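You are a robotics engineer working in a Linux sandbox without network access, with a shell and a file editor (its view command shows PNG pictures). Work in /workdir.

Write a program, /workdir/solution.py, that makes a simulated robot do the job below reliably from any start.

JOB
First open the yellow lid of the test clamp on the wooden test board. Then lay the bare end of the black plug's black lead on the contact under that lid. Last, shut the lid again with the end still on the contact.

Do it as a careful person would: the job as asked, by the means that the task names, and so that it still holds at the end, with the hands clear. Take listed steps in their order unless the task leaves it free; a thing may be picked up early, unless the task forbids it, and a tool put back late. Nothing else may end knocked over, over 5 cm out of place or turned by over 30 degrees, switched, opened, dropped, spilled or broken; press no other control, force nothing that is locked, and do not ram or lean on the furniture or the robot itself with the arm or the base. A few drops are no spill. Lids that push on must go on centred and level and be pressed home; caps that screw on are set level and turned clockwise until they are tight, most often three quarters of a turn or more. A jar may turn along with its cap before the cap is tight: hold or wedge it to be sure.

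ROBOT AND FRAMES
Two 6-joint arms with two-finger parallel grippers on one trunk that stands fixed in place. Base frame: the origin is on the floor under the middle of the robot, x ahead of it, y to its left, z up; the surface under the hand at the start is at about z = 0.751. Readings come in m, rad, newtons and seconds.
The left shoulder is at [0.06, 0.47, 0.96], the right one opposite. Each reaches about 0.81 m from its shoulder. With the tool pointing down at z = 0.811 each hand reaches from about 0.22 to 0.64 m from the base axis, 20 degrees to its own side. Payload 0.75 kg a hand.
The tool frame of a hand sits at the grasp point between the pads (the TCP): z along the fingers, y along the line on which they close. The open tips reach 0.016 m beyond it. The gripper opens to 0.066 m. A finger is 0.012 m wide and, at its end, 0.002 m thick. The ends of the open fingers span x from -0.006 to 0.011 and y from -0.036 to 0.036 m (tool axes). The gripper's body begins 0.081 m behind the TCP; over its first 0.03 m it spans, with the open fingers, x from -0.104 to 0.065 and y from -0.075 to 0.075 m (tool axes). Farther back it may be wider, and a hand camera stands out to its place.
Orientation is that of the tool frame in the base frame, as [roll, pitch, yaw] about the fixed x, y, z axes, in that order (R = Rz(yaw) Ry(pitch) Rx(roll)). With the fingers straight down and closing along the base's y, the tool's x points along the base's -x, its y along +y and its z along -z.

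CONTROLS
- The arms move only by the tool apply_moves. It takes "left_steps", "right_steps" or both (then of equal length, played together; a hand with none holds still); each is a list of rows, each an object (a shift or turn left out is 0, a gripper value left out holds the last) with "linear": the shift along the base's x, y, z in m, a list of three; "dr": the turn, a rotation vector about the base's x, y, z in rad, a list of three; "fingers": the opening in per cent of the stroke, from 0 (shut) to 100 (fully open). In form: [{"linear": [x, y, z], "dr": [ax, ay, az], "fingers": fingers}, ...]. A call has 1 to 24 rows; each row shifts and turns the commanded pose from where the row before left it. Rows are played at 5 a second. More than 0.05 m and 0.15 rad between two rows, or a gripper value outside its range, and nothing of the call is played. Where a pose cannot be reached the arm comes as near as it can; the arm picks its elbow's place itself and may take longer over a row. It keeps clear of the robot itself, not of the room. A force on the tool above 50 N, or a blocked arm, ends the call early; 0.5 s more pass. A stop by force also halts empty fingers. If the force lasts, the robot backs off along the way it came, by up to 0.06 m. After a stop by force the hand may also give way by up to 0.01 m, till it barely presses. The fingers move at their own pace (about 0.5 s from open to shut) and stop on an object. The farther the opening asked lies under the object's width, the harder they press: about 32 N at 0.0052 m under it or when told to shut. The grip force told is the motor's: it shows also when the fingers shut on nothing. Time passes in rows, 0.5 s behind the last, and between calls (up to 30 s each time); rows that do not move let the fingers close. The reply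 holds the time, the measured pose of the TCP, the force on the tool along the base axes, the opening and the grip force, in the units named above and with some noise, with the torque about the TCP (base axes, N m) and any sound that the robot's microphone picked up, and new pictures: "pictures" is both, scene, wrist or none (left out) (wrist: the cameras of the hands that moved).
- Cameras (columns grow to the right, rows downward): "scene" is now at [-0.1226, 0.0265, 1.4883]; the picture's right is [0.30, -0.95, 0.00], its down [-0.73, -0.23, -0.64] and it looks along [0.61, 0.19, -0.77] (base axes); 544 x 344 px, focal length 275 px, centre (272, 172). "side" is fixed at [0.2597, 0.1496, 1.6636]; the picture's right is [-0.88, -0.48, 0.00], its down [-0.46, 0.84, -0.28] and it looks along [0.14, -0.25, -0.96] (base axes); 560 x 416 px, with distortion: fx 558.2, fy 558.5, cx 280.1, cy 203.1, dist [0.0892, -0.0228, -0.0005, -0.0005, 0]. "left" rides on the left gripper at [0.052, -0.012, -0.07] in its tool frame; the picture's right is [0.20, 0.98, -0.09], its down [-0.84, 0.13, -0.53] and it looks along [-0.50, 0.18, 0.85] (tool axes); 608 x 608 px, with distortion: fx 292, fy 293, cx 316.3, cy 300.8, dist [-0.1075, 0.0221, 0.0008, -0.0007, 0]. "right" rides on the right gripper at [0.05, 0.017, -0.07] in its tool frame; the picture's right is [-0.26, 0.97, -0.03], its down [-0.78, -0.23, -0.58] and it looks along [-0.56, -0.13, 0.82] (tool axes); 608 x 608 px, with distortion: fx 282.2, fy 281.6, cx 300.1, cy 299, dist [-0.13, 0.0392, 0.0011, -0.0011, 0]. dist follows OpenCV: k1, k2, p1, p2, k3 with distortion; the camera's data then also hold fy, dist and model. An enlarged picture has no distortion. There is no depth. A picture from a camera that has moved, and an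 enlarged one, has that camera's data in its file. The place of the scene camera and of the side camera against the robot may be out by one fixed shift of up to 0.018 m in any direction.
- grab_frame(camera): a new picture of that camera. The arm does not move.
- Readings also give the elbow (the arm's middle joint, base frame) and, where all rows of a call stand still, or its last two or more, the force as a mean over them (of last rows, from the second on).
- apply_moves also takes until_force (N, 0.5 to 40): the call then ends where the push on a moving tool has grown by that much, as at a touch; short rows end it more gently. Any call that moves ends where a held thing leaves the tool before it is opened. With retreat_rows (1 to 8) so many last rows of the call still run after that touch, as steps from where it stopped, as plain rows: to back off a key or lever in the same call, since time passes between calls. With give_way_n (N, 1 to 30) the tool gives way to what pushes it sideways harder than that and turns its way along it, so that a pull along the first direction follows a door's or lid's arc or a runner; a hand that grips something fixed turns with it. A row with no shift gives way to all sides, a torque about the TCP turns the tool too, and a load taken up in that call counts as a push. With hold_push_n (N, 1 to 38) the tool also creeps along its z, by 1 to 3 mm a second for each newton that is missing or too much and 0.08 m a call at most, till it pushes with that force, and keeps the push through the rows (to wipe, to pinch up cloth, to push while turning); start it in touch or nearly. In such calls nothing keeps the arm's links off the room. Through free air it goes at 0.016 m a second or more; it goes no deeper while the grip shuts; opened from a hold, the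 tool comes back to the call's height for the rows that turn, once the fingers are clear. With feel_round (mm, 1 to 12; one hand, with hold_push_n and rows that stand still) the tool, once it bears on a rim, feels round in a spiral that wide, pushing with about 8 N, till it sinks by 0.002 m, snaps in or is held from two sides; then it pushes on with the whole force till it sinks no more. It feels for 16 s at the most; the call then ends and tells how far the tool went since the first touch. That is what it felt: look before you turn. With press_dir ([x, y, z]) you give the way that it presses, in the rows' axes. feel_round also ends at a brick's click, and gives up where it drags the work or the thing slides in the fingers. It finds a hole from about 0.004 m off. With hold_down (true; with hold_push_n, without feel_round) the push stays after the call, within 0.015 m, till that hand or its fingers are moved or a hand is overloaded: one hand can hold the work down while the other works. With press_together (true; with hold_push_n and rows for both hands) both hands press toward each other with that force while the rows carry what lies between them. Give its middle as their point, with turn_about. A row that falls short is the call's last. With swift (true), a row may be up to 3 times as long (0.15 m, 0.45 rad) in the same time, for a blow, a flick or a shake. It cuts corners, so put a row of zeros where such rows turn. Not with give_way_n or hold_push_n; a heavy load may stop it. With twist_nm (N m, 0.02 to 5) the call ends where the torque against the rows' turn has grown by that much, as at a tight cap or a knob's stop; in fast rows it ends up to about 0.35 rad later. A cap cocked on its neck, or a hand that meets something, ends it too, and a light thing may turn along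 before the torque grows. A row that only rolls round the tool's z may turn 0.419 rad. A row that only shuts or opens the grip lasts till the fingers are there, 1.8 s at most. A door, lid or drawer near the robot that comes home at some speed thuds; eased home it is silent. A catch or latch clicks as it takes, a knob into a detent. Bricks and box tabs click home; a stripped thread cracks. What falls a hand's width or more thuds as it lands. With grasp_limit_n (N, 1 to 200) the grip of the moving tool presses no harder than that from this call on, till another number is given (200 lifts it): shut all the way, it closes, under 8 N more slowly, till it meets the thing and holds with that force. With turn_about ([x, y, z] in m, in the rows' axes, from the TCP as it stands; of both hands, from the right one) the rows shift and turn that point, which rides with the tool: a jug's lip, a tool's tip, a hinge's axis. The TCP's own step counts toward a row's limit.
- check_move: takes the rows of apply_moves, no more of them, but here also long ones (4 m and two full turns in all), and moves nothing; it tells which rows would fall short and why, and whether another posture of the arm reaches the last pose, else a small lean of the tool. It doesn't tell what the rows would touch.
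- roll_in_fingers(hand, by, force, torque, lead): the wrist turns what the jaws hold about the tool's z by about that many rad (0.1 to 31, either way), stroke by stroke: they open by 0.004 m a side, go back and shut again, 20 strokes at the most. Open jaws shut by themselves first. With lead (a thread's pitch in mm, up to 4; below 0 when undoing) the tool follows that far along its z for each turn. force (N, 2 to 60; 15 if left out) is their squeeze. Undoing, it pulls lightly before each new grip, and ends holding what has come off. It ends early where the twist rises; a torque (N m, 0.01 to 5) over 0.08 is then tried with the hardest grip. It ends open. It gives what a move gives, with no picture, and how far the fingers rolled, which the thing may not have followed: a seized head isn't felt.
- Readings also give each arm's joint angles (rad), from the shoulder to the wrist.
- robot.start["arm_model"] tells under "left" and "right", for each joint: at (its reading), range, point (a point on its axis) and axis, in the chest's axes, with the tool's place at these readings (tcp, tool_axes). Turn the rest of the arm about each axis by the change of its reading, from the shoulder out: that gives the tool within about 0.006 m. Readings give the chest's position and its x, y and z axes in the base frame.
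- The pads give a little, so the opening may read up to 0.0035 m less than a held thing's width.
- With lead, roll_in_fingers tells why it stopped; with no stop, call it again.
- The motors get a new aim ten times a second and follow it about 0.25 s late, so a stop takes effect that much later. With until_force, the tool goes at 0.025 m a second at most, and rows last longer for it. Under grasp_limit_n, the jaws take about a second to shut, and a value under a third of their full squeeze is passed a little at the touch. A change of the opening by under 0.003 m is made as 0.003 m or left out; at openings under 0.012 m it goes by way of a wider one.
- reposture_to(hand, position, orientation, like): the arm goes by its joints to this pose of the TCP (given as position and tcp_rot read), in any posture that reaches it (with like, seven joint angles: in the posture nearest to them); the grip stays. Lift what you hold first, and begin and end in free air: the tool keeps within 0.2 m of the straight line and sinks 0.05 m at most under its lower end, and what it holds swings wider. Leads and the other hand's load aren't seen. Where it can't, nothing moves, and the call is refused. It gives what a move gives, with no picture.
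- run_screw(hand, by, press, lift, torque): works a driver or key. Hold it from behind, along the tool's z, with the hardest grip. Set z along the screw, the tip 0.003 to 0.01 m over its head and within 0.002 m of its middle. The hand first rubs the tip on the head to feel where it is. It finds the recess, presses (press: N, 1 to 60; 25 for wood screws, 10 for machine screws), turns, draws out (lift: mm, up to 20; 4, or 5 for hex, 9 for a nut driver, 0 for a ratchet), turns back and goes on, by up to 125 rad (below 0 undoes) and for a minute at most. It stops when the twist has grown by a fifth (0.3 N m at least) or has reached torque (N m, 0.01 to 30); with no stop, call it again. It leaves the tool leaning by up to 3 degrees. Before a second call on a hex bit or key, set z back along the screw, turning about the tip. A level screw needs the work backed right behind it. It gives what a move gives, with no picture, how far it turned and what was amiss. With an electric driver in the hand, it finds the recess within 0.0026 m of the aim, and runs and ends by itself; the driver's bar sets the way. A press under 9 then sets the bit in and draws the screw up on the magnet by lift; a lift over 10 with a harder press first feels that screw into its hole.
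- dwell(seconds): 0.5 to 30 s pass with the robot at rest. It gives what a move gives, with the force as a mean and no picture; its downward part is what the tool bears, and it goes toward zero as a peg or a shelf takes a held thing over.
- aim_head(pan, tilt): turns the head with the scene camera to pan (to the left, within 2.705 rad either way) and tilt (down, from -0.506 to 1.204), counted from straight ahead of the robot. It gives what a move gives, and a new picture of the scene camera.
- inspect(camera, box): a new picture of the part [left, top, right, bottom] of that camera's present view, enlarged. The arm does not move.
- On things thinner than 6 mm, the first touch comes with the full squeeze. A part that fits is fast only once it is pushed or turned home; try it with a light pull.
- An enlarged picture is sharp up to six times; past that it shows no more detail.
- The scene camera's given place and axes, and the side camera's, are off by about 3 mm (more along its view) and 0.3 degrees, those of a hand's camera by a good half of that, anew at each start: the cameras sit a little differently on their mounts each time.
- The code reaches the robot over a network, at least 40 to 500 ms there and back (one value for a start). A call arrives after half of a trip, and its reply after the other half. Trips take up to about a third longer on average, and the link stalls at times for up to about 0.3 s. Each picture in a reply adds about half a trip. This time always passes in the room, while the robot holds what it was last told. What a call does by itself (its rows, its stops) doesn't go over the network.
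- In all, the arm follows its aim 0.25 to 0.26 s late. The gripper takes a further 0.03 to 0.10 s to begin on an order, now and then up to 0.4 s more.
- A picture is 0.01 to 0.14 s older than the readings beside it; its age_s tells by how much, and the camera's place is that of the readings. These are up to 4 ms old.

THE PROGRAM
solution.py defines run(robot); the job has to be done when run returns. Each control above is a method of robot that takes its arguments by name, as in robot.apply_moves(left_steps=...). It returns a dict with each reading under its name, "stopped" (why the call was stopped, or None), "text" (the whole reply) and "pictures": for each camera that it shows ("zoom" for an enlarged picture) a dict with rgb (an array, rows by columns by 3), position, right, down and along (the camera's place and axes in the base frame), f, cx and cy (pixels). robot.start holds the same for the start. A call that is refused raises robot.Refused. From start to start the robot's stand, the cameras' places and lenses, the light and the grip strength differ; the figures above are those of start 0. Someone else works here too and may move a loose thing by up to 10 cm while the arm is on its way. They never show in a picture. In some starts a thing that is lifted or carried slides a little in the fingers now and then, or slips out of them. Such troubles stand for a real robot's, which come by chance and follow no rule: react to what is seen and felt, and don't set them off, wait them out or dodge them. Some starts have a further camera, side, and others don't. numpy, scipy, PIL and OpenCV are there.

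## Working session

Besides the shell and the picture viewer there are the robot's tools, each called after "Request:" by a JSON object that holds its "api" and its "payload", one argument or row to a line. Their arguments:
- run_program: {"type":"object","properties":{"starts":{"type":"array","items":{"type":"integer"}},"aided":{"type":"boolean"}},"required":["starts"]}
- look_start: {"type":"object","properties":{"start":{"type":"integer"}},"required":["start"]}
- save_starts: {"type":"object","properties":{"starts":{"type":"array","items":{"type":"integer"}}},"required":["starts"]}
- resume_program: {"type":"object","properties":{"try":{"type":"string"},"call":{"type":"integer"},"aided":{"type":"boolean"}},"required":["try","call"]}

Start 0 reads:
time: 0.0
left_position: [0.3159, 0.1611, 1.0957]
left_tcp_rot: [3.131, -0.007, 3.142]
left_force: [-0.4, 0.7, 0.2]
left_wrist_torque: [-0.03, -0.04, 0.05]
left_gripper_width: 0.066
left_gripper_force: 0.1
left_joint angles: [0.88, 0.164, 0.0, 1.241, 0.0, 1.749, 0.878]
left_elbow: [0.1289, 0.387, 1.2459]
right_position: [0.3843, -0.1648, 0.9754]
right_tcp_rot: [-3.134, -0.009, -3.14]
right_force: [-0.1, 0.1, 0.3]
right_wrist_torque: [-0.01, -0.06, 0.06]
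right_gripper_width: 0.066
right_gripper_force: 0.1
right_joint angles: [0.754, 0.323, 0.0, 1.417, 0.002, 1.414, 0.752]
right_elbow: [0.1711, -0.3661, 1.2261]
chest position: [0.0002, 0.0001, 0.96]
chest axes: [[1.0, 0.0003, 0.0], [-0.0003, 1.0, 0.0], [0.0, 0.0, 1.0]]
head pan, tilt: [0.305, 0.874]
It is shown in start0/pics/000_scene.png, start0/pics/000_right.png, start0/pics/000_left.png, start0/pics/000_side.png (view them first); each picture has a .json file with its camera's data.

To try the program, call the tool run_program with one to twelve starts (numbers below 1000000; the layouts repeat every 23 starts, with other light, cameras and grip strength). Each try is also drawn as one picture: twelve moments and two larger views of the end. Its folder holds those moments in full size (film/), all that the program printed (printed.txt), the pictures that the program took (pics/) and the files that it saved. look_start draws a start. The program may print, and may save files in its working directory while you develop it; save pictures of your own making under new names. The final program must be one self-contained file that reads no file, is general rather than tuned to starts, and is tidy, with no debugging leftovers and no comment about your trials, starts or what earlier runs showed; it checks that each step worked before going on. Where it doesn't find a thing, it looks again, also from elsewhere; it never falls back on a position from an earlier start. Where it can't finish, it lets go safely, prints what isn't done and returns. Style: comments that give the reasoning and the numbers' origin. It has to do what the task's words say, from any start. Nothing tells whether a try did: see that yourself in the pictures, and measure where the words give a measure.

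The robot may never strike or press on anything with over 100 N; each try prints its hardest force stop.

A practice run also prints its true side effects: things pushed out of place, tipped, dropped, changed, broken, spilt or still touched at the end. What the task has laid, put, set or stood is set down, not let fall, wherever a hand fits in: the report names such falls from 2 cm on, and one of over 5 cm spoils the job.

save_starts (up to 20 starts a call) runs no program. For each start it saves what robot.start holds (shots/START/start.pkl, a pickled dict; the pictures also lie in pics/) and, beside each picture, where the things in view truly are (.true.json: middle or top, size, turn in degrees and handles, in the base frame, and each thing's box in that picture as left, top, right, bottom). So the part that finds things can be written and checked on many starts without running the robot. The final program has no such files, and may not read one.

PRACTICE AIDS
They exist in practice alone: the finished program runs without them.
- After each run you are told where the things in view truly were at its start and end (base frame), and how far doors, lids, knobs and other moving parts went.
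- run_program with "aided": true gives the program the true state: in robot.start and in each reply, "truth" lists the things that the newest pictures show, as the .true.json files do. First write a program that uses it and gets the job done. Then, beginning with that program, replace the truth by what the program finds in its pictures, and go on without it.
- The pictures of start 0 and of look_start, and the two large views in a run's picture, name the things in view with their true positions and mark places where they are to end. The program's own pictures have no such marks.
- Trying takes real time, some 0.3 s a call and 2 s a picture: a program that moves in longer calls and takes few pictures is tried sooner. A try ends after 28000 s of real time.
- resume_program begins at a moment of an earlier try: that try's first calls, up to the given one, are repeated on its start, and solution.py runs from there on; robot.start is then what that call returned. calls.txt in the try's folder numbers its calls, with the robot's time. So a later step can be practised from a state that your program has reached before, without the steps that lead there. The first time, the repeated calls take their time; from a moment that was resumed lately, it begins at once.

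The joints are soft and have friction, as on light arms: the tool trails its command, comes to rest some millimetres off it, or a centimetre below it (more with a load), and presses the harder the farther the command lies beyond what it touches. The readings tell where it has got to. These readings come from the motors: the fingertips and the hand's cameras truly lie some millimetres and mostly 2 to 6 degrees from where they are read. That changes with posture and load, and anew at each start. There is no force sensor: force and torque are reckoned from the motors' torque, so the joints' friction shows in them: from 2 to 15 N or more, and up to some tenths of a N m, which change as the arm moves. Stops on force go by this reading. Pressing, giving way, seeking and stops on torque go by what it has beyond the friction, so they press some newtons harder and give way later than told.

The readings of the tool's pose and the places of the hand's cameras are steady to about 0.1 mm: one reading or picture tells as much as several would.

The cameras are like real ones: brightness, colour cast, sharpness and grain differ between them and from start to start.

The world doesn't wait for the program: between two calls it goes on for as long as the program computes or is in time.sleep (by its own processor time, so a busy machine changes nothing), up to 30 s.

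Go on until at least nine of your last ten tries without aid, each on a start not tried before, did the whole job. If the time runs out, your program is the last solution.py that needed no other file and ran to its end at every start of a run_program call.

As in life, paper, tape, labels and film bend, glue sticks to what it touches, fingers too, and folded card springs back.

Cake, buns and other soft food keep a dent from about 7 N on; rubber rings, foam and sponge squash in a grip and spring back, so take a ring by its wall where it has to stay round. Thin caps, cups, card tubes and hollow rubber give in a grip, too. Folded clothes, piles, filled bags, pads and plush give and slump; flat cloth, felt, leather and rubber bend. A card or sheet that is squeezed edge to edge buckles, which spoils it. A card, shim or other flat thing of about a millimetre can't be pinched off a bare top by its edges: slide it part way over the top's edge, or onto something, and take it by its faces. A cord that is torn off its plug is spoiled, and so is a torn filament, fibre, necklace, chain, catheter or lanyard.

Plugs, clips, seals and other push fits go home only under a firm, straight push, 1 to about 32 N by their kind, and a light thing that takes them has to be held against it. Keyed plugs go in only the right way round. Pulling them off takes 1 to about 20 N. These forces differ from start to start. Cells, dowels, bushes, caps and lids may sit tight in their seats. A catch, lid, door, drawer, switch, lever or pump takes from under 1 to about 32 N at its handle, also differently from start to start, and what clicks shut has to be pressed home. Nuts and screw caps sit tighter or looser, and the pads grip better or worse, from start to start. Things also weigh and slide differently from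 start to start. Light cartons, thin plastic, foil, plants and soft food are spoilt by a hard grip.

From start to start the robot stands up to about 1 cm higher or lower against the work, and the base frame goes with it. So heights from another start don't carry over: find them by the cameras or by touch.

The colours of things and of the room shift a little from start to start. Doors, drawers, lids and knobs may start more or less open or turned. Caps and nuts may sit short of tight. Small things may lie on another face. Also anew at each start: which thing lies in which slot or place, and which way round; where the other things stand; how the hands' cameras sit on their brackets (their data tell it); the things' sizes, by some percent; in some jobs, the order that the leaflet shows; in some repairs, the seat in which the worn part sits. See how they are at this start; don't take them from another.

```bash
cd /workdir; ls -laR . | head -50; cat start0/pics/*.json; nproc; free -g
```

```text
.:
total 16
drwxr-xr-x  4 agent agent 4096 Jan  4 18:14 .
drwxr-xr-x 22 root  root  4096 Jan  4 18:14 ..
drwxr-xr-x  2 agent agent 4096 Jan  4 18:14 pics
drwxr-xr-x  3 agent agent 4096 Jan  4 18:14 start0

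./pics:
total 8
drwxr-xr-x 2 agent agent 4096 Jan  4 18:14 .
drwxr-xr-x 4 agent agent 4096 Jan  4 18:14 ..

./start0:
total 12
drwxr-xr-x 3 agent agent 4096 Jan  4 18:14 .
drwxr-xr-x 4 agent agent 4096 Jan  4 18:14 ..
drwxr-xr-x 2 agent agent 4096 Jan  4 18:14 pics

./start0/pics:
total 1736
drwxr-xr-x 2 agent agent   4096 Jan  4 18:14 .
drwxr-xr-x 3 agent agent   4096 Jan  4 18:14 ..
-rw-r--r-- 1 agent agent    273 Jan  1  1970 000_left.json
-rw-r--r-- 1 agent agent 527312 Jan  1  1970 000_left.png
-rw-r--r-- 1 agent agent    276 Jan  1  1970 000_right.json
-rw-r--r-- 1 agent agent 584952 Jan  1  1970 000_right.png
-rw-r--r-- 1 agent agent    198 Jan  1  1970 000_scene.json
-rw-r--r-- 1 agent agent 278679 Jan  1  1970 000_scene.png
-rw-r--r-- 1 agent agent    279 Jan  1  1970 000_side.json
-rw-r--r-- 1 agent agent 352734 Jan  1  1970 000_side.png
{"position": [0.2634, 0.149, 1.1664], "right": [-0.2002, 0.9747, 0.0993], "down": [0.8438, 0.12, 0.5232], "along": [0.498, 0.1885, -0.8464], "f": 292.0, "cx": 316.3, "cy": 300.8, "fy": 293.0, "dist": [-0.1075, 0.0221, 0.0008, -0.0007, 0], "model": "radial", "age_s": 0.042}{"position": [0.3347, -0.146, 1.0457], "right": [0.2587, 0.9658, 0.0201], "down": [0.7883, -0.2231, 0.5734], "along": [0.5582, -0.1325, -0.8191], "f": 282.2, "cx": 300.1, "cy": 299.0, "fy": 281.6, "dist": [-0.13, 0.0392, 0.0011, -0.0011, 0], "model": "radial", "age_s": 0.018}{"position": [-0.1226, 0.0265, 1.4883], "right": [0.3006, -0.9538, 0.0], "down": [-0.7312, -0.2304, -0.6421], "along": [0.6124, 0.193, -0.7666], "f": 275.3, "cx": 272.0, "cy": 172.0, "age_s": 0.013}{"position": [0.2597, 0.1496, 1.6636], "right": [-0.8775, -0.4796, 0.0], "down": [-0.4598, 0.8412, -0.2847], "along": [0.1366, -0.2499, -0.9586], "f": 558.2, "cx": 280.1, "cy": 203.1, "fy": 558.5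, "dist": [0.0892, -0.0228, -0.0005, -0.0005, 0], "model": "radial", "age_s": 0.017}2
               total        used        free      shared  buff/cache   available
Mem:               3           0           3           0           0           3
Swap:              0           0           0
```

View /workdir/start0/pics/000_scene.png

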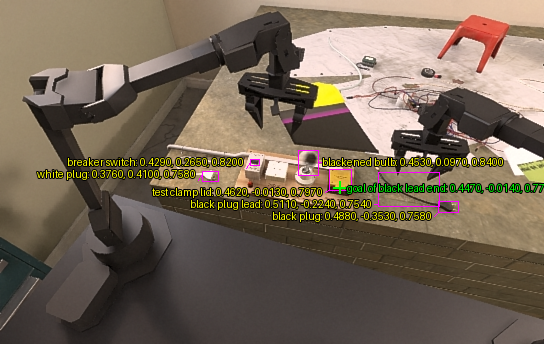

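View /workdir/start0/pics/000_right.png

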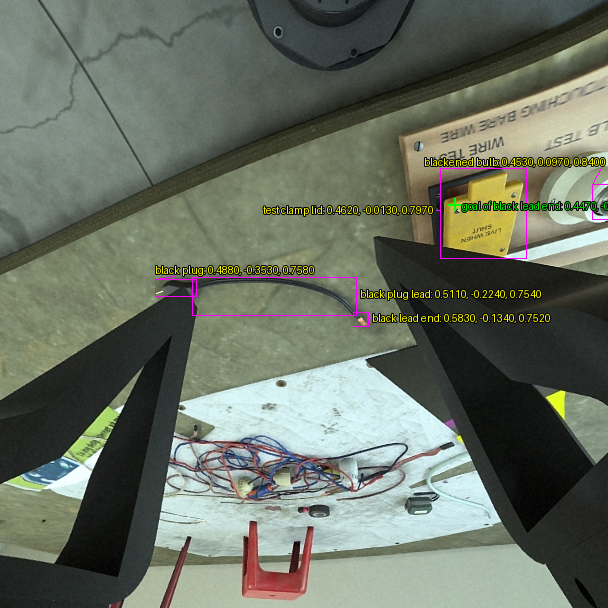

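View /workdir/start0/pics/000_left.png

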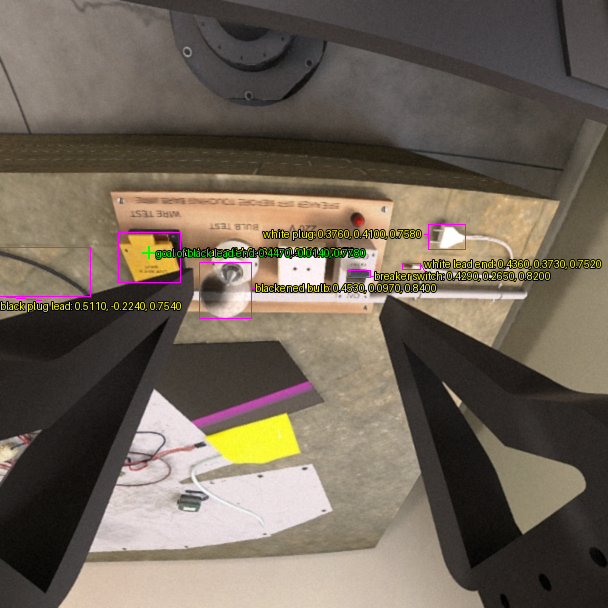

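View /workdir/start0/pics/000_side.png

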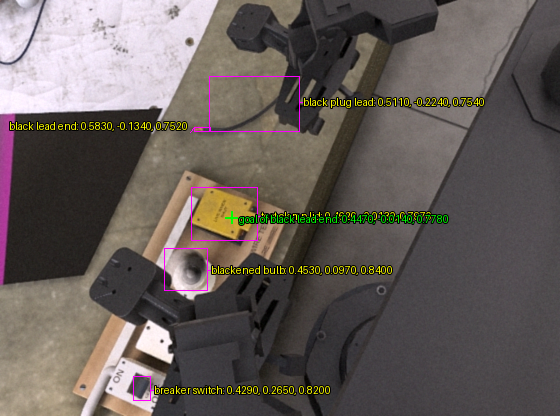

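Request:
{"api": "save_starts", "payload": {
  "starts": [0,1,2,3,4,5,6,7,8,9,10,11]
}}

```text
shots/0: start.pkl, pics/000_scene.true.json, pics/000_right.true.json, pics/000_left.true.json, pics/000_side.true.json
shots/1: start.pkl, pics/000_scene.true.json, pics/000_right.true.json, pics/000_left.true.json, pics/000_side.true.json
shots/2: start.pkl, pics/000_scene.true.json, pics/000_right.true.json, pics/000_left.true.json, pics/000_side.true.json
shots/3: start.pkl, pics/000_scene.true.json, pics/000_right.true.json, pics/000_left.true.json, pics/000_side.true.json
shots/4: start.pkl, pics/000_scene.true.json, pics/000_right.true.json, pics/000_left.true.json, pics/000_side.true.json
shots/5: start.pkl, pics/000_scene.true.json, pics/000_right.true.json, pics/000_left.true.json, pics/000_side.true.json
shots/6: start.pkl, pics/000_scene.true.json, pics/000_right.true.json, pics/000_left.true.json, pics/000_side.true.json
shots/7: start.pkl, pics/000_scene.true.json, pics/000_right.true.json, pics/000_left.true.json, pics/000_side.true.json
shots/8: start.pkl, pics/000_scene.true.json, pics/000_right.true.json, pics/000_left.true.json, pics/000_side.true.json
shots/9: start.pkl, pics/000_scene.true.json, pics/000_right.true.json, pics/000_left.true.json, pics/000_side.true.json
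shots/10: start.pkl, pics/000_scene.true.json, pics/000_right.true.json, pics/000_left.true.json, pics/000_side.true.json
shots/11: start.pkl, pics/000_scene.true.json, pics/000_right.true.json, pics/000_left.true.json, pics/000_side.true.json
```

Request:
{"api": "save_starts", "payload": {
  "starts": [12,13,14,15,16,17,18,19,20,21,22]
}}

```text
shots/12: start.pkl, pics/000_scene.true.json, pics/000_right.true.json, pics/000_left.true.json, pics/000_side.true.json
shots/13: start.pkl, pics/000_scene.true.json, pics/000_right.true.json, pics/000_left.true.json, pics/000_side.true.json
shots/14: start.pkl, pics/000_scene.true.json, pics/000_right.true.json, pics/000_left.true.json, pics/000_side.true.json
shots/15: start.pkl, pics/000_scene.true.json, pics/000_right.true.json, pics/000_left.true.json, pics/000_side.true.json
shots/16: start.pkl, pics/000_scene.true.json, pics/000_right.true.json, pics/000_left.true.json, pics/000_side.true.json
shots/17: start.pkl, pics/000_scene.true.json, pics/000_right.true.json, pics/000_left.true.json, pics/000_side.true.json
shots/18: start.pkl, pics/000_scene.true.json, pics/000_right.true.json, pics/000_left.true.json, pics/000_side.true.json
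shots/19: start.pkl, pics/000_scene.true.json, pics/000_right.true.json, pics/000_left.true.json, pics/000_side.true.json
shots/20: start.pkl, pics/000_scene.true.json, pics/000_right.true.json, pics/000_left.true.json, pics/000_side.true.json
shots/21: start.pkl, pics/000_scene.true.json, pics/000_right.true.json, pics/000_left.true.json, pics/000_side.true.json
shots/22: start.pkl, pics/000_scene.true.json, pics/000_right.true.json, pics/000_left.true.json, pics/000_side.true.json
```

```bash
cd /workdir; ls shots/0 shots/0/pics; cat shots/0/pics/*.true.json; python3 -c "
import pickle
d=pickle.load(open('shots/0/start.pkl','rb'))
for k,v in d.items():
    if k!='pictures': print(k, ':', v)
for k,v in d['pictures'].items():
    print(k, {a:(b if a!='rgb' else b.shape) for a,b in v.items()})
"; python3 -c "import cv2, scipy, numpy; print(cv2.__version__, scipy.__version__, numpy.__version__)"; python3 --version; pip list 2>/dev/null
```

```text
shots/0:
pics
start.pkl

shots/0/pics:
000_left.json
000_left.png
000_left.true.json
000_right.json
000_right.png
000_right.true.json
000_scene.json
000_scene.png
000_scene.true.json
000_side.json
000_side.png
000_side.true.json
{"time_s": 0.0, "things": [{"name": "test clamp lid", "centre": [0.462, -0.013, 0.797], "handles": [[0.417, -0.017, 0.811]], "moves": "turns", "axis": [-0.1, 1.0, 0.0], "pivot": [0.501, -0.009, 0.781], "now": 12.8, "shut_open": [0.0, 100.0], "box": [118, 232, 180, 282]}, {"name": "black lead end", "centre": [0.583, -0.134, 0.752], "size": [0.028, 0.006, 0.004], "yaw": 26.0, "tilt": 0, "foot_top_z": [0.751, 0.754]}, {"name": "test clamp contact", "top": [0.447, -0.014, 0.778], "size": [0.04, 0.05], "yaw": -84.0}, {"name": "black plug lead", "centre": [0.511, -0.224, 0.754], "corners": [[0.571, -0.14, 0.753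], [0.571, -0.14, 0.753], [0.485, -0.326, 0.758], [0.485, -0.326, 0.758]], "top_z": 0.758, "box": [-7, 247, 90, 296]}, {"name": "blackened bulb", "centre": [0.453, 0.097, 0.84], "size": [0.059, 0.059, 0.104], "yaw": -84.0, "tilt": 0, "foot_top_z": [0.788, 0.892], "box": [199, 262, 251, 318]}, {"name": "black plug", "centre": [0.488, -0.353, 0.758], "size": [0.034, 0.014, 0.054], "yaw": -174.0, "tilt": 90, "foot_top_z": [0.751, 0.765]}, {"name": "breaker switch", "centre": [0.429, 0.265, 0.82], "handles": [[0.425, 0.265, 0.828]], "moves": "turns", "axis": [-0.1, 1.0, 0.0], "pivot": [0.436, 0.266, 0.807], "now": -28.0, "shut_open": [-28.0, 28.0], "box": [347, 270, 370, 277]}, {"name": "white lead end", "centre": [0.436, 0.373, 0.752], "size": [0.028, 0.006, 0.004], "yaw": -92.0, "tilt": 0, "foot_top_z": [0.751, 0.754], "box": [402, 263, 420, 269]}, {"name": "white plug", "centre": [0.376, 0.41, 0.758], "size": [0.034, 0.014, 0.054], "yaw": -174.0, "tilt": 90, "foot_top_z": [0.751, 0.765], "box": [428, 224, 465, 249]}]}{"time_s": 0.0, "things": [{"name": "test clamp lid", "centre": [0.462, -0.013, 0.797], "handles": [[0.417, -0.017, 0.811]], "moves": "turns", "axis": [-0.1, 1.0, 0.0], "pivot": [0.501, -0.009, 0.781], "now": 12.8, "shut_open": [0.0, 100.0], "box": [440, 168, 526, 258]}, {"name": "black lead end", "centre": [0.583, -0.134, 0.752], "size": [0.028, 0.006, 0.004], "yaw": 26.0, "tilt": 0, "foot_top_z": [0.751, 0.754], "box": [353, 312, 368, 326]}, {"name": "test clamp contact", "top": [0.447, -0.014, 0.778], "size": [0.04, 0.05], "yaw": -84.0}, {"name": "black plug lead", "centre": [0.511, -0.224, 0.754], "corners": [[0.571, -0.14, 0.753], [0.571, -0.14, 0.753], [0.485, -0.326, 0.758], [0.485, -0.326, 0.758]], "top_z": 0.758, "box": [192, 277, 356, 315]}, {"name":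 "blackened bulb", "centre": [0.453, 0.097, 0.84], "size": [0.059, 0.059, 0.104], "yaw": -84.0, "tilt": 0, "foot_top_z": [0.788, 0.892], "box": [592, 184, 611, 219]}, {"name": "black plug", "centre": [0.488, -0.353, 0.758], "size": [0.034, 0.014, 0.054], "yaw": -174.0, "tilt": 90, "foot_top_z": [0.751, 0.765], "box": [155, 279, 196, 296]}, {"name": "breaker switch", "centre": [0.429, 0.265, 0.82], "handles": [[0.425, 0.265, 0.828]], "moves": "turns", "axis": [-0.1, 1.0, 0.0], "pivot": [0.436, 0.266, 0.807], "now": -28.0, "shut_open": [-28.0, 28.0]}, {"name": "white lead end", "centre": [0.436, 0.373, 0.752], "size": [0.028, 0.006, 0.004], "yaw": -92.0, "tilt": 0, "foot_top_z": [0.751, 0.754]}, {"name": "white plug", "centre": [0.376, 0.41, 0.758], "size": [0.034, 0.014, 0.054], "yaw": -174.0, "tilt": 90, "foot_top_z": [0.751, 0.765]}]}{"time_s": 0.0, "things": [{"name": "test clamp lid", "centre": [0.462, -0.013, 0.797], "handles": [[0.417, -0.017, 0.811]], "moves": "turns", "axis": [-0.1, 1.0, 0.0], "pivot": [0.501, -0.009, 0.781], "now": 12.8, "shut_open": [0.0, 100.0], "box": [329, 169, 351, 190]}, {"name": "black lead end", "centre": [0.583, -0.134, 0.752], "size": [0.028, 0.006, 0.004], "yaw": 26.0, "tilt": 0, "foot_top_z": [0.751, 0.754]}, {"name": "test clamp contact", "top": [0.447, -0.014, 0.778], "size": [0.04, 0.05], "yaw": -84.0}, {"name": "black plug lead", "centre": [0.511, -0.224, 0.754], "corners": [[0.571, -0.14, 0.753], [0.571, -0.14, 0.753], [0.485, -0.326, 0.758], [0.485, -0.326, 0.758]], "top_z": 0.758, "box": [378, 172, 439, 206]}, {"name": "blackened bulb", "centre": [0.453, 0.097, 0.84], "size": [0.059, 0.059, 0.104], "yaw": -84.0, "tilt": 0, "foot_top_z": [0.788, 0.892], "box": [298, 150, 318, 175]}, {"name": "black plug", "centre": [0.488, -0.353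, 0.758], "size": [0.034, 0.014, 0.054], "yaw": -174.0, "tilt": 90, "foot_top_z": [0.751, 0.765], "box": [438, 201, 458, 212]}, {"name": "breaker switch", "centre": [0.429, 0.265, 0.82], "handles": [[0.425, 0.265, 0.828]], "moves": "turns", "axis": [-0.1, 1.0, 0.0], "pivot": [0.436, 0.266, 0.807], "now": -28.0, "shut_open": [-28.0, 28.0], "box": [250, 159, 259, 165]}, {"name": "white lead end", "centre": [0.436, 0.373, 0.752], "size": [0.028, 0.006, 0.004], "yaw": -92.0, "tilt": 0, "foot_top_z": [0.751, 0.754]}, {"name": "white plug", "centre": [0.376, 0.41, 0.758], "size": [0.034, 0.014, 0.054], "yaw": -174.0, "tilt": 90, "foot_top_z": [0.751, 0.765], "box": [202, 171, 218, 181]}]}{"time_s": 0.0, "things": [{"name": "test clamp lid", "centre": [0.462, -0.013, 0.797], "handles": [[0.417, -0.017, 0.811]], "moves": "turns", "axis": [-0.1, 1.0, 0.0], "pivot": [0.501, -0.009, 0.781], "now": 12.8, "shut_open": [0.0, 100.0], "box": [191, 187, 257, 240]}, {"name": "black lead end", "centre": [0.583, -0.134, 0.752], "size": [0.028, 0.006, 0.004], "yaw": 26.0, "tilt": 0, "foot_top_z": [0.751, 0.754], "box": [194, 127, 210, 131]}, {"name": "test clamp contact", "top": [0.447, -0.014, 0.778], "size": [0.04, 0.05], "yaw": -84.0}, {"name": "black plug lead", "centre": [0.511, -0.224, 0.754], "corners": [[0.571, -0.14, 0.753], [0.571, -0.14, 0.753], [0.485, -0.326, 0.758], [0.485, -0.326, 0.758]], "top_z": 0.758, "box": [209, 76, 299, 131]}, {"name": "blackened bulb", "centre": [0.453, 0.097, 0.84], "size": [0.059, 0.059, 0.104], "yaw": -84.0, "tilt": 0, "foot_top_z": [0.788, 0.892], "box": [164, 248, 207, 290]}, {"name": "black plug", "centre": [0.488, -0.353, 0.758], "size": [0.034, 0.014, 0.054], "yaw": -174.0, "tilt": 90, "foot_top_z": [0.751, 0.765]}, {"name": "breaker switch", "centre":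 [0.429, 0.265, 0.82], "handles": [[0.425, 0.265, 0.828]], "moves": "turns", "axis": [-0.1, 1.0, 0.0], "pivot": [0.436, 0.266, 0.807], "now": -28.0, "shut_open": [-28.0, 28.0], "box": [133, 376, 150, 400]}, {"name": "white lead end", "centre": [0.436, 0.373, 0.752], "size": [0.028, 0.006, 0.004], "yaw": -92.0, "tilt": 0, "foot_top_z": [0.751, 0.754]}, {"name": "white plug", "centre": [0.376, 0.41, 0.758], "size": [0.034, 0.014, 0.054], "yaw": -174.0, "tilt": 90, "foot_top_z": [0.751, 0.765]}]}stopped : None
text : time: 0.0
left_position: [0.3159, 0.1611, 1.0957]
left_tcp_rot: [3.131, -0.007, 3.142]
left_force: [-0.4, 0.7, 0.2]
left_wrist_torque: [-0.03, -0.04, 0.05]
left_gripper_width: 0.066
left_gripper_force: 0.1
left_joint angles: [0.88, 0.164, 0.0, 1.241, 0.0, 1.749, 0.878]
left_elbow: [0.1289, 0.387, 1.2459]
right_position: [0.3843, -0.1648, 0.9754]
right_tcp_rot: [-3.134, -0.009, -3.14]
right_force: [-0.1, 0.1, 0.3]
right_wrist_torque: [-0.01, -0.06, 0.06]
right_gripper_width: 0.066
right_gripper_force: 0.1
right_joint angles: [0.754, 0.323, 0.0, 1.417, 0.002, 1.414, 0.752]
right_elbow: [0.1711, -0.3661, 1.2261]
chest position: [0.0002, 0.0001, 0.96]
chest axes: [[1.0, 0.0003, 0.0], [-0.0003, 1.0, 0.0], [0.0, 0.0, 1.0]]
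head pan, tilt: [0.305, 0.874]
time : 0.0
left_position : [0.3159, 0.1611, 1.0957]
left_tcp_rot : [3.131, -0.007, 3.142]
left_force : [-0.4, 0.7, 0.2]
left_wrist_torque : [-0.03, -0.04, 0.05]
left_gripper_width : 0.066
left_gripper_force : 0.1
left_joint angles : [0.88, 0.164, 0.0, 1.241, 0.0, 1.749, 0.878]
left_elbow : [0.1289, 0.387, 1.2459]
right_position : [0.3843, -0.1648, 0.9754]
right_tcp_rot : [-3.134, -0.009, -3.14]
right_force : [-0.1, 0.1, 0.3]
right_wrist_torque : [-0.01, -0.06, 0.06]
right_gripper_width : 0.066
right_gripper_force : 0.1
right_joint angles : [0.754, 0.323, 0.0, 1.417, 0.002, 1.414, 0.752]
right_elbow : [0.1711, -0.3661, 1.2261]
chest position : [0.0002, 0.0001, 0.96]
chest axes : [[1.0, 0.0003, 0.0], [-0.0003, 1.0, 0.0], [0.0, 0.0, 1.0]]
head pan, tilt : [0.305, 0.874]
arm_model : {'left': {'at': [0.87947, 0.16458, 0.0, 1.24163, -0.00017, 1.74865, 0.87877], 'range': [[-3.05433, 3.05433], [-1.81514, 1.22173], [0.0, 0.0], [0.03491, 3.10669], [-3.05433, 3.05433], [-1.8326, 2.19911], [-3.05433, 3.05433]], 'point': [[0.06, 0.47, -0.048], [0.06, 0.47, 0.0], [0.06, 0.47, 0.0], [0.1288, 0.3869, 0.2862], [0.2546, 0.2349, 0.319], [0.3174, 0.1589, 0.3354], [0.3166, 0.16, 0.2307]], 'axis': [[0.0, 0.0, -1.0], [0.7704, 0.6375, 0.0], [0.0, 0.0, 0.0], [0.7704, 0.6375, 0.0], [-0.6289, 0.76, -0.164], [0.7704, 0.6375, 0.0001], [0.0083, -0.0102, 0.9999]], 'slides': [False, False, False, False, False, False, False], 'tcp': [0.3159, 0.1609, 0.1357], 'tool_axes': [[-1.0, 0.0, 0.0075], [0.0, 0.9999, 0.0102], [-0.0075, 0.0102, -0.9999]]}, 'right': {'at': [0.75451, 0.32323, 0.0, 1.41633, 0.00122, 1.41407, 0.75241], 'range': [[-3.05433, 3.05433], [-1.81514, 1.22173], [0.0, 0.0], [0.03491, 3.10669], [-3.05433, 3.05433], [-1.8326, 2.19911], [-3.05433, 3.05433]], 'point':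 [[0.06, -0.47, -0.0481], [0.06, -0.47, 0.0], [0.06, -0.47, 0.0], [0.1706, -0.3661, 0.2656], [0.3142, -0.231, 0.232], [0.386, -0.1635, 0.2152], [0.385, -0.1643, 0.1104]], 'axis': [[0.0, 0.0, 1.0], [-0.6849, 0.7286, 0.0], [0.0, 0.0, 0.0], [-0.6849, 0.7286, 0.0], [0.7183, 0.6752, -0.168], [-0.6848, 0.7288, 0.0013], [-0.0096, -0.0073, -0.9999]], 'slides': [False, False, False, False, False, False, False], 'tcp': [0.3842, -0.165, 0.0154], 'tool_axes': [[-1.0, -0.001, 0.0088], [-0.001, 1.0, -0.0072], [-0.0088, -0.0073, -0.9999]]}}
scene {'position': array([-0.1226,  0.0265,  1.4883]), 'right': array([ 0.3006, -0.9538,  0.    ]), 'down': array([-0.7312, -0.2304, -0.6421]), 'along': array([ 0.6124,  0.193 , -0.7666]), 'f': 275.3, 'cx': 272.0, 'cy': 172.0, 'age_s': 0.013, 'rgb': (344, 544, 3)}
right {'position': array([ 0.3347, -0.146 ,  1.0457]), 'right': array([0.2587, 0.9658, 0.0201]), 'down': array([ 0.7883, -0.2231,  0.5734]), 'along': array([ 0.5582, -0.1325, -0.8191]), 'f': 282.2, 'cx': 300.1, 'cy': 299.0, 'fy': 281.6, 'dist': array([-0.13  ,  0.0392,  0.0011, -0.0011,  0.    ]), 'model': 'radial', 'age_s': 0.018, 'rgb': (608, 608, 3)}
left {'position': array([0.2634, 0.149 , 1.1664]), 'right': array([-0.2002,  0.9747,  0.0993]), 'down': array([0.8438, 0.12  , 0.5232]), 'along': array([ 0.498 ,  0.1885, -0.8464]), 'f': 292.0, 'cx': 316.3, 'cy': 300.8, 'fy': 293.0, 'dist': array([-0.1075,  0.0221,  0.0008, -0.0007,  0.    ]), 'model': 'radial', 'age_s': 0.042, 'rgb': (608, 608, 3)}
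side {'position': array([0.2597, 0.1496, 1.6636]), 'right': array([-0.8775, -0.4796,  0.    ]), 'down': array([-0.4598,  0.8412, -0.2847]), 'along': array([ 0.1366, -0.2499, -0.9586]), 'f': 558.2, 'cx': 280.1, 'cy': 203.1, 'fy': 558.5, 'dist': array([ 0.0892, -0.0228, -0.0005, -0.0005,  0.    ]), 'model': 'radial', 'age_s': 0.017, 'rgb': (416, 560, 3)}
4.12.0 1.16.1 2.3.5
Python 3.13.15
```

```bash
cd /workdir; mkdir -p dev; cat > dev/summ.py <<'E'
import json,pickle,glob,numpy as np
for s in range(23):
    T={}
    for f in glob.glob(f'shots/{s}/pics/*.true.json'):
        for t in json.load(open(f))['things']: T[t['name']]=t
    d=pickle.load(open(f'shots/{s}/start.pkl','rb'))
    l=T['test clamp lid'];c=T['test clamp contact'];e=T.get('black lead end');p=T.get('black plug')
    print(s,'piv',l['pivot'],'ax',l['axis'],'now',l['now'],'h',l['handles'][0],'| con',c['top'],c['size'],c['yaw'],'| end',e['centre'],e['yaw'],e['size'],'| plug',p['centre'],p['yaw'])
    print('    ',[ (k,T[k].get('centre'),T[k].get('now')) for k in T if k not in('test clamp lid','test clamp contact','black lead end','black plug','black plug lead')], d['left_position'],d['right_position'],d['head pan, tilt'],list(d['pictures']))
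E
python3 dev/summ.py
cat > dev/mont.py <<'E'
import sys,cv2,numpy as np
out=sys.argv[1];cols=int(sys.argv[2]);sc=float(sys.argv[3]);fs=sys.argv[4:]
ims=[cv2.resize(cv2.imread(f),None,fx=sc,fy=sc,interpolation=cv2.INTER_AREA if sc<1 else cv2.INTER_CUBIC) for f in fs]
h=max(i.shape[0] for i in ims);w=max(i.shape[1] for i in ims)
rows=(len(ims)+cols-1)//cols
M=np.zeros((rows*h,cols*w,3),np.uint8)
for k,i in enumerate(ims):
    i=i.copy();cv2.putText(i,'/'.join(fs[k].split('/')[-3:]).replace('/pics','')[-40:],(3,12),0,0.4,(0,255,0),1)
    M[k//cols*h:k//cols*h+i.shape[0],k%cols*w:k%cols*w+i.shape[1]]=i
cv2.imwrite(out,M)
E
python3 dev/mont.py dev/m1.png 3 1 shots/{0..11}/pics/000_scene.png
python3 dev/mont.py dev/m2.png 3 1 shots/{12..22}/pics/000_scene.png
```

```text
0 piv [0.501, -0.009, 0.781] ax [-0.1, 1.0, 0.0] now 12.8 h [0.417, -0.017, 0.811] | con [0.447, -0.014, 0.778] [0.04, 0.05] -84.0 | end [0.583, -0.134, 0.752] 26.0 [0.028, 0.006, 0.004] | plug [0.488, -0.353, 0.758] -174.0
     [('blackened bulb', [0.453, 0.097, 0.84], None), ('breaker switch', [0.429, 0.265, 0.82], -28.0), ('white lead end', [0.436, 0.373, 0.752], None), ('white plug', [0.376, 0.41, 0.758], None)] [0.3159, 0.1611, 1.0957] [0.3843, -0.1648, 0.9754] [0.305, 0.874] ['scene', 'right', 'left', 'side']
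1 piv [0.499, 0.044, 0.781] ax [-0.1, 1.0, 0.0] now 14.6 h [0.415, 0.036, 0.814] | con [0.444, 0.039, 0.778] [0.04, 0.05] -84.0 | end [0.581, -0.082, 0.753] 26.0 [0.028, 0.006, 0.004] | plug [0.484, -0.3, 0.758] -174.0
     [('blackened bulb', [0.451, 0.15, 0.84], None), ('breaker switch', [0.427, 0.318, 0.82], -28.0), ('white lead end', [0.435, 0.426, 0.753], None), ('white plug', [0.375, 0.463, 0.758], None)] [0.3574, 0.2177, 1.0681] [0.3393, -0.1026, 1.0177] [-0.29, 0.997] ['scene', 'right', 'left', 'side']
2 piv [0.46, -0.023, 0.771] ax [-0.02, 1.0, 0.0] now 18.6 h [0.379, -0.025, 0.811] | con [0.405, -0.024, 0.768] [0.04, 0.05] -89.0 | end [0.532, -0.155, 0.743] 22.0 [0.028, 0.006, 0.004] | plug [0.42, -0.365, 0.748] -179.0
     [('blackened bulb', [0.42, 0.086, 0.83], None), ('breaker switch', [0.409, 0.256, 0.811], -28.0), ('white lead end', [0.425, 0.362, 0.743], None)] [0.2699, 0.1073, 1.0814] [0.3218, -0.1482, 1.0611] [-0.161, 1.068] ['scene', 'right', 'left', 'side']
3 piv [0.499, 0.037, 0.788] ax [-0.12, 0.99, 0.0] now -0.0 h [0.41, 0.026, 0.799] | con [0.445, 0.03, 0.785] [0.04, 0.05] -83.0 | end [0.584, -0.087, 0.76] 27.0 [0.028, 0.006, 0.004] | plug [0.493, -0.307, 0.765] -173.0
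     [('blackened bulb', [0.448, 0.142, 0.847], None), ('breaker switch', [0.42, 0.309, 0.828], -28.0), ('white lead end', [0.426, 0.417, 0.76], None), ('white plug', [0.365, 0.453, 0.765], None), ('white plug lead', [0.396, 0.531, 0.761], None)] [0.3775, 0.1803, 1.0092] [0.3333, -0.1196, 0.983] [0.093, 0.726] ['scene', 'right', 'left', 'side']
4 piv [0.456, -0.018, 0.787] ax [0.02, 1.0, 0.0] now -0.0 h [0.366, -0.017, 0.798] | con [0.401, -0.017, 0.784] [0.04, 0.05] -91.0 | end [0.523, -0.153, 0.759] 19.0 [0.028, 0.006, 0.004] | plug [0.402, -0.359, 0.764] 179.0
     [('blackened bulb', [0.42, 0.092, 0.846], None), ('breaker switch', [0.416, 0.262, 0.827], -28.0), ('white lead end', [0.436, 0.368, 0.759], None), ('white plug', [0.38, 0.412, 0.764], None), ('white plug lead', [0.423, 0.485, 0.76], None), ('black sign panel offcut', [0.747, 0.041, 0.759], None)] [0.3816, 0.1691, 0.9817] [0.3689, -0.1973, 1.0171] [-0.545, 0.773] ['scene', 'right', 'left', 'side']
5 piv [0.552, -0.06, 0.778] ax [-0.02, 1.0, 0.0] now 13.7 h [0.467, -0.061, 0.81] | con [0.497, -0.061, 0.775] [0.04, 0.05] -89.0 | end [0.623, -0.191, 0.749] 21.0 [0.028, 0.006, 0.004] | plug [0.51, -0.401, 0.755] -179.0
     [('blackened bulb', [0.512, 0.05, 0.837], None), ('breaker switch', [0.502, 0.219, 0.817], -28.0), ('white plug', [0.461, 0.368, 0.755], None)] [0.3475, 0.0699, 0.9972] [0.3063, -0.1784, 1.0871] [-0.337, 0.801] ['scene', 'right', 'left', 'side']
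6 piv [0.459, -0.038, 0.783] ax [0.09, 1.0, 0.0] now 18.6 h [0.378, -0.03, 0.822] | con [0.404, -0.033, 0.78] [0.04, 0.05] -95.0 | end [0.515, -0.177, 0.755] 15.0 [0.028, 0.006, 0.004] | plug [0.38, -0.373, 0.76] 175.0
     [('blackened bulb', [0.431, 0.075, 0.842], None), ('breaker switch', [0.44, 0.245, 0.822], -28.0), ('black sign panel offcut', [0.754, 0.0, 0.754], None)] [0.2784, 0.0807, 1.054] [0.3859, -0.1594, 0.9765] [-0.236, 0.791] ['scene', 'right', 'left', 'side']
7 piv [0.539, -0.061, 0.772] ax [0.03, 1.0, 0.0] now 16.0 h [0.455, -0.059, 0.808] | con [0.484, -0.06, 0.769] [0.04, 0.05] -92.0 | end [0.604, -0.196, 0.744] 19.0 [0.028, 0.006, 0.004] | plug [0.481, -0.401, 0.749] 178.0
     [('blackened bulb', [0.504, 0.05, 0.831], None), ('breaker switch', [0.501, 0.22, 0.811], -28.0), ('white lead end', [0.523, 0.325, 0.744], None), ('white plug', [0.468, 0.37, 0.749], None)] [0.3448, 0.0822, 1.0219] [0.3628, -0.2081, 1.0528] [-0.04, 0.834] ['scene', 'right', 'left', 'side']
8 piv [0.491, -0.011, 0.776] ax [0.0, 1.0, 0.0] now -0.0 h [0.401, -0.011, 0.787] | con [0.436, -0.011, 0.773] [0.04, 0.05] -90.0 | end [0.56, -0.144, 0.748] 20.0 [0.028, 0.006, 0.004] | plug [0.442, -0.352, 0.753] 180.0
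     [('blackened bulb', [0.454, 0.099, 0.835], None), ('breaker switch', [0.448, 0.269, 0.815], -28.0), ('white lead end', [0.466, 0.375, 0.748], None), ('white plug', [0.41, 0.418, 0.753], None)] [0.3196, 0.153, 1.0583] [0.315, -0.1625, 1.0481] [0.216, 0.902] ['scene', 'right', 'left', 'side']
9 piv [0.517, -0.092, 0.779] ax [0.06, 1.0, 0.0] now -0.0 h [0.427, -0.086, 0.79] | con [0.462, -0.088, 0.776] [0.04, 0.05] -93.0 | end [0.578, -0.229, 0.751] 17.0 [0.028, 0.006, 0.004] | plug [0.449, -0.429, 0.756] 177.0
     [('blackened bulb', [0.486, 0.02, 0.838], None), ('breaker switch', [0.489, 0.191, 0.818], -28.0), ('white lead end', [0.514, 0.295, 0.751], None), ('white plug', [0.46, 0.342, 0.756], None), ('white plug lead', [0.506, 0.412, 0.752], None)] [0.3492, 0.0571, 0.9728] [0.3099, -0.1717, 1.0756] [-0.216, 1.005] ['scene', 'right', 'left', 'side']
10 piv [0.512, -0.045, 0.777] ax [0.09, 1.0, 0.0] now -0.0 h [0.422, -0.038, 0.788] | con [0.457, -0.041, 0.774] [0.04, 0.05] -95.0 | end [0.569, -0.184, 0.749] 15.0 [0.028, 0.006, 0.004] | plug [0.434, -0.381, 0.754] 175.0
     [('blackened bulb', [0.483, 0.068, 0.836], None), ('breaker switch', [0.491, 0.238, 0.816], -28.0)] [0.278, 0.0845, 1.0765] [0.327, -0.1367, 1.0617] [-0.01, 0.846] ['scene', 'right', 'left', 'side']
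11 piv [0.49, -0.108, 0.784] ax [0.11, 0.99, 0.0] now -0.0 h [0.401, -0.098, 0.795] | con [0.436, -0.101, 0.781] [0.04, 0.05] -96.0 | end [0.544, -0.248, 0.756] 14.0 [0.028, 0.006, 0.004] | plug [0.404, -0.441, 0.761] 174.0
     [('blackened bulb', [0.465, 0.006, 0.843], None), ('breaker switch', [0.477, 0.176, 0.823], -28.0), ('white lead end', [0.507, 0.279, 0.756], None), ('white plug', [0.456, 0.328, 0.761], None)] [0.2863, 0.0498, 1.0688] [0.3486, -0.2304, 1.0022] [-0.349, 1.096] ['scene', 'right', 'left', 'side']
12 piv [0.48, -0.046, 0.776] ax [0.07, 1.0, 0.0] now 17.5 h [0.398, -0.04, 0.814] | con [0.425, -0.042, 0.773] [0.04, 0.05] -94.0 | end [0.539, -0.184, 0.748] 16.0 [0.028, 0.006, 0.004] | plug [0.408, -0.383, 0.753] 176.0
     [('blackened bulb', [0.45, 0.066, 0.835], None), ('breaker switch', [0.455, 0.237, 0.815], -28.0), ('white lead end', [0.481, 0.341, 0.748], None), ('white plug', [0.428, 0.388, 0.753], None)] [0.3451, 0.0779, 0.9697] [0.3135, -0.1651, 1.0566] [-0.016, 1.035] ['scene', 'right', 'left', 'side']
13 piv [0.472, -0.039, 0.78] ax [-0.03, 1.0, 0.0] now 13.5 h [0.387, -0.042, 0.812] | con [0.417, -0.041, 0.778] [0.04, 0.05] -88.0 | end [0.544, -0.17, 0.752] 22.0 [0.028, 0.006, 0.004] | plug [0.434, -0.382, 0.757] -178.0
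     [('blackened bulb', [0.431, 0.069, 0.839], None), ('breaker switch', [0.419, 0.239, 0.82], -28.0)] [0.2739, 0.0959, 1.0784] [0.3576, -0.2173, 1.0623] [-0.265, 1.058] ['scene', 'right', 'left', 'side']
14 piv [0.5, -0.061, 0.788] ax [0.07, 1.0, 0.0] now 13.3 h [0.415, -0.055, 0.819] | con [0.445, -0.057, 0.785] [0.04, 0.05] -94.0 | end [0.559, -0.199, 0.76] 16.0 [0.028, 0.006, 0.004] | plug [0.428, -0.398, 0.765] 176.0
     [('blackened bulb', [0.469, 0.051, 0.847], None), ('breaker switch', [0.474, 0.221, 0.827], -28.0), ('white lead end', [0.5, 0.326, 0.76], None)] [0.2813, 0.0717, 1.0622] [0.4018, -0.224, 1.0163] [-0.494, 0.833] ['scene', 'right', 'left', 'side']
15 piv [0.45, -0.074, 0.781] ax [0.11, 0.99, 0.0] now -0.0 h [0.36, -0.065, 0.792] | con [0.395, -0.068, 0.778] [0.04, 0.05] -96.0 | end [0.504, -0.214, 0.753] 14.0 [0.028, 0.006, 0.004] | plug [0.366, -0.408, 0.758] 174.0
     [('blackened bulb', [0.424, 0.039, 0.84], None), ('breaker switch', [0.435, 0.209, 0.821], -28.0), ('white plug', [0.412, 0.361, 0.758], None), ('white plug lead', [0.461, 0.43, 0.754], None)] [0.3344, 0.1166, 1.0195] [0.3571, -0.2172, 1.026] [0.169, 1.052] ['scene', 'right', 'left', 'side']
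16 piv [0.505, 0.024, 0.771] ax [-0.08, 1.0, 0.0] now 14.8 h [0.421, 0.017, 0.805] | con [0.45, 0.019, 0.768] [0.04, 0.05] -85.0 | end [0.585, -0.103, 0.743] 25.0 [0.028, 0.006, 0.004] | plug [0.486, -0.32, 0.748] -175.0
     [('blackened bulb', [0.458, 0.13, 0.83], None), ('breaker switch', [0.437, 0.299, 0.81], -28.0), ('white lead end', [0.446, 0.406, 0.743], None), ('white plug', [0.387, 0.444, 0.748], None), ('white plug lead', [0.421, 0.521, 0.744], None)] [0.375, 0.185, 1.0057] [0.2718, -0.102, 1.0632] [-0.483, 0.901] ['scene', 'right', 'left', 'side']
17 piv [0.479, -0.007, 0.78] ax [-0.11, 0.99, 0.0] now 15.5 h [0.396, -0.016, 0.814] | con [0.425, -0.013, 0.777] [0.04, 0.05] -84.0 | end [0.562, -0.132, 0.751] 27.0 [0.028, 0.006, 0.004] | plug [0.469, -0.351, 0.757] -174.0
     [('blackened bulb', [0.429, 0.098, 0.839], None), ('breaker switch', [0.404, 0.266, 0.819], -28.0), ('white lead end', [0.41, 0.374, 0.751], None), ('white plug', [0.349, 0.41, 0.757], None), ('white plug lead', [0.382, 0.487, 0.752], None)] [0.3187, 0.1551, 1.0211] [0.3136, -0.1647, 1.0385] [-0.372, 0.714] ['scene', 'right', 'left', 'side']
18 piv [0.489, -0.033, 0.788] ax [-0.04, 1.0, 0.0] now 15.0 h [0.405, -0.037, 0.822] | con [0.434, -0.035, 0.785] [0.04, 0.05] -87.0 | end [0.563, -0.163, 0.76] 23.0 [0.028, 0.006, 0.004] | plug [0.456, -0.376, 0.765] -177.0
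     [('blackened bulb', [0.446, 0.075, 0.847], None), ('breaker switch', [0.431, 0.245, 0.827], -28.0), ('white lead end', [0.445, 0.352, 0.76], None), ('white plug', [0.387, 0.392, 0.765], None), ('white plug lead', [0.425, 0.467, 0.761], None)] [0.3392, 0.1005, 0.9822] [0.3763, -0.1825, 1.0154] [-0.504, 0.948] ['scene', 'right', 'left', 'side']
19 piv [0.497, -0.07, 0.79] ax [0.07, 1.0, 0.0] now -0.0 h [0.407, -0.063, 0.8] | con [0.442, -0.066, 0.786] [0.04, 0.05] -94.0 | end [0.556, -0.208, 0.761] 16.0 [0.028, 0.006, 0.004] | plug [0.424, -0.406, 0.766] 176.0
     [('blackened bulb', [0.467, 0.043, 0.848], None), ('breaker switch', [0.472, 0.213, 0.829], -28.0), ('white plug', [0.445, 0.364, 0.766], None), ('white plug lead', [0.492, 0.434, 0.762], None)] [0.3361, 0.111, 1.0122] [0.4293, -0.3048, 1.0246] [-0.461, 0.963] ['scene', 'right', 'left', 'side']
20 piv [0.455, -0.076, 0.784] ax [0.1, 1.0, 0.0] now 15.8 h [0.371, -0.068, 0.82] | con [0.4, -0.071, 0.781] [0.04, 0.05] -96.0 | end [0.51, -0.215, 0.756] 15.0 [0.028, 0.006, 0.004] | plug [0.373, -0.411, 0.761] 174.0
     [('blackened bulb', [0.428, 0.037, 0.843], None), ('breaker switch', [0.437, 0.207, 0.824], -28.0), ('white lead end', [0.466, 0.311, 0.756], None), ('white plug', [0.414, 0.359, 0.761], None)] [0.28, 0.0781, 1.0664] [0.3593, -0.2599, 1.0449] [0.04, 0.714] ['scene', 'right', 'left', 'side']
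21 piv [0.521, 0.001, 0.787] ax [-0.06, 1.0, 0.0] now 13.2 h [0.436, -0.005, 0.818] | con [0.466, -0.003, 0.784] [0.04, 0.05] -86.0 | end [0.599, -0.127, 0.759] 24.0 [0.028, 0.006, 0.004] | plug [0.495, -0.343, 0.764] -176.0
     [('blackened bulb', [0.476, 0.108, 0.846], None), ('breaker switch', [0.458, 0.277, 0.826], -28.0)] [0.271, 0.1059, 1.0896] [0.3182, -0.1565, 1.0646] [0.223, 0.77] ['scene', 'right', 'left', 'side']
22 piv [0.493, 0.004, 0.772] ax [-0.09, 1.0, 0.0] now 11.5 h [0.408, -0.003, 0.801] | con [0.439, -0.001, 0.769] [0.04, 0.05] -85.0 | end [0.574, -0.122, 0.744] 26.0 [0.028, 0.006, 0.004] | plug [0.476, -0.34, 0.749] -175.0
     [('blackened bulb', [0.446, 0.11, 0.831], None), ('breaker switch', [0.423, 0.279, 0.811], -28.0), ('white lead end', [0.432, 0.386, 0.744], None), ('white plug', [0.372, 0.424, 0.749], None)] [0.3242, 0.1431, 1.0311] [0.3108, -0.1698, 1.0721] [-0.065, 0.721] ['scene', 'right', 'left', 'side']
```

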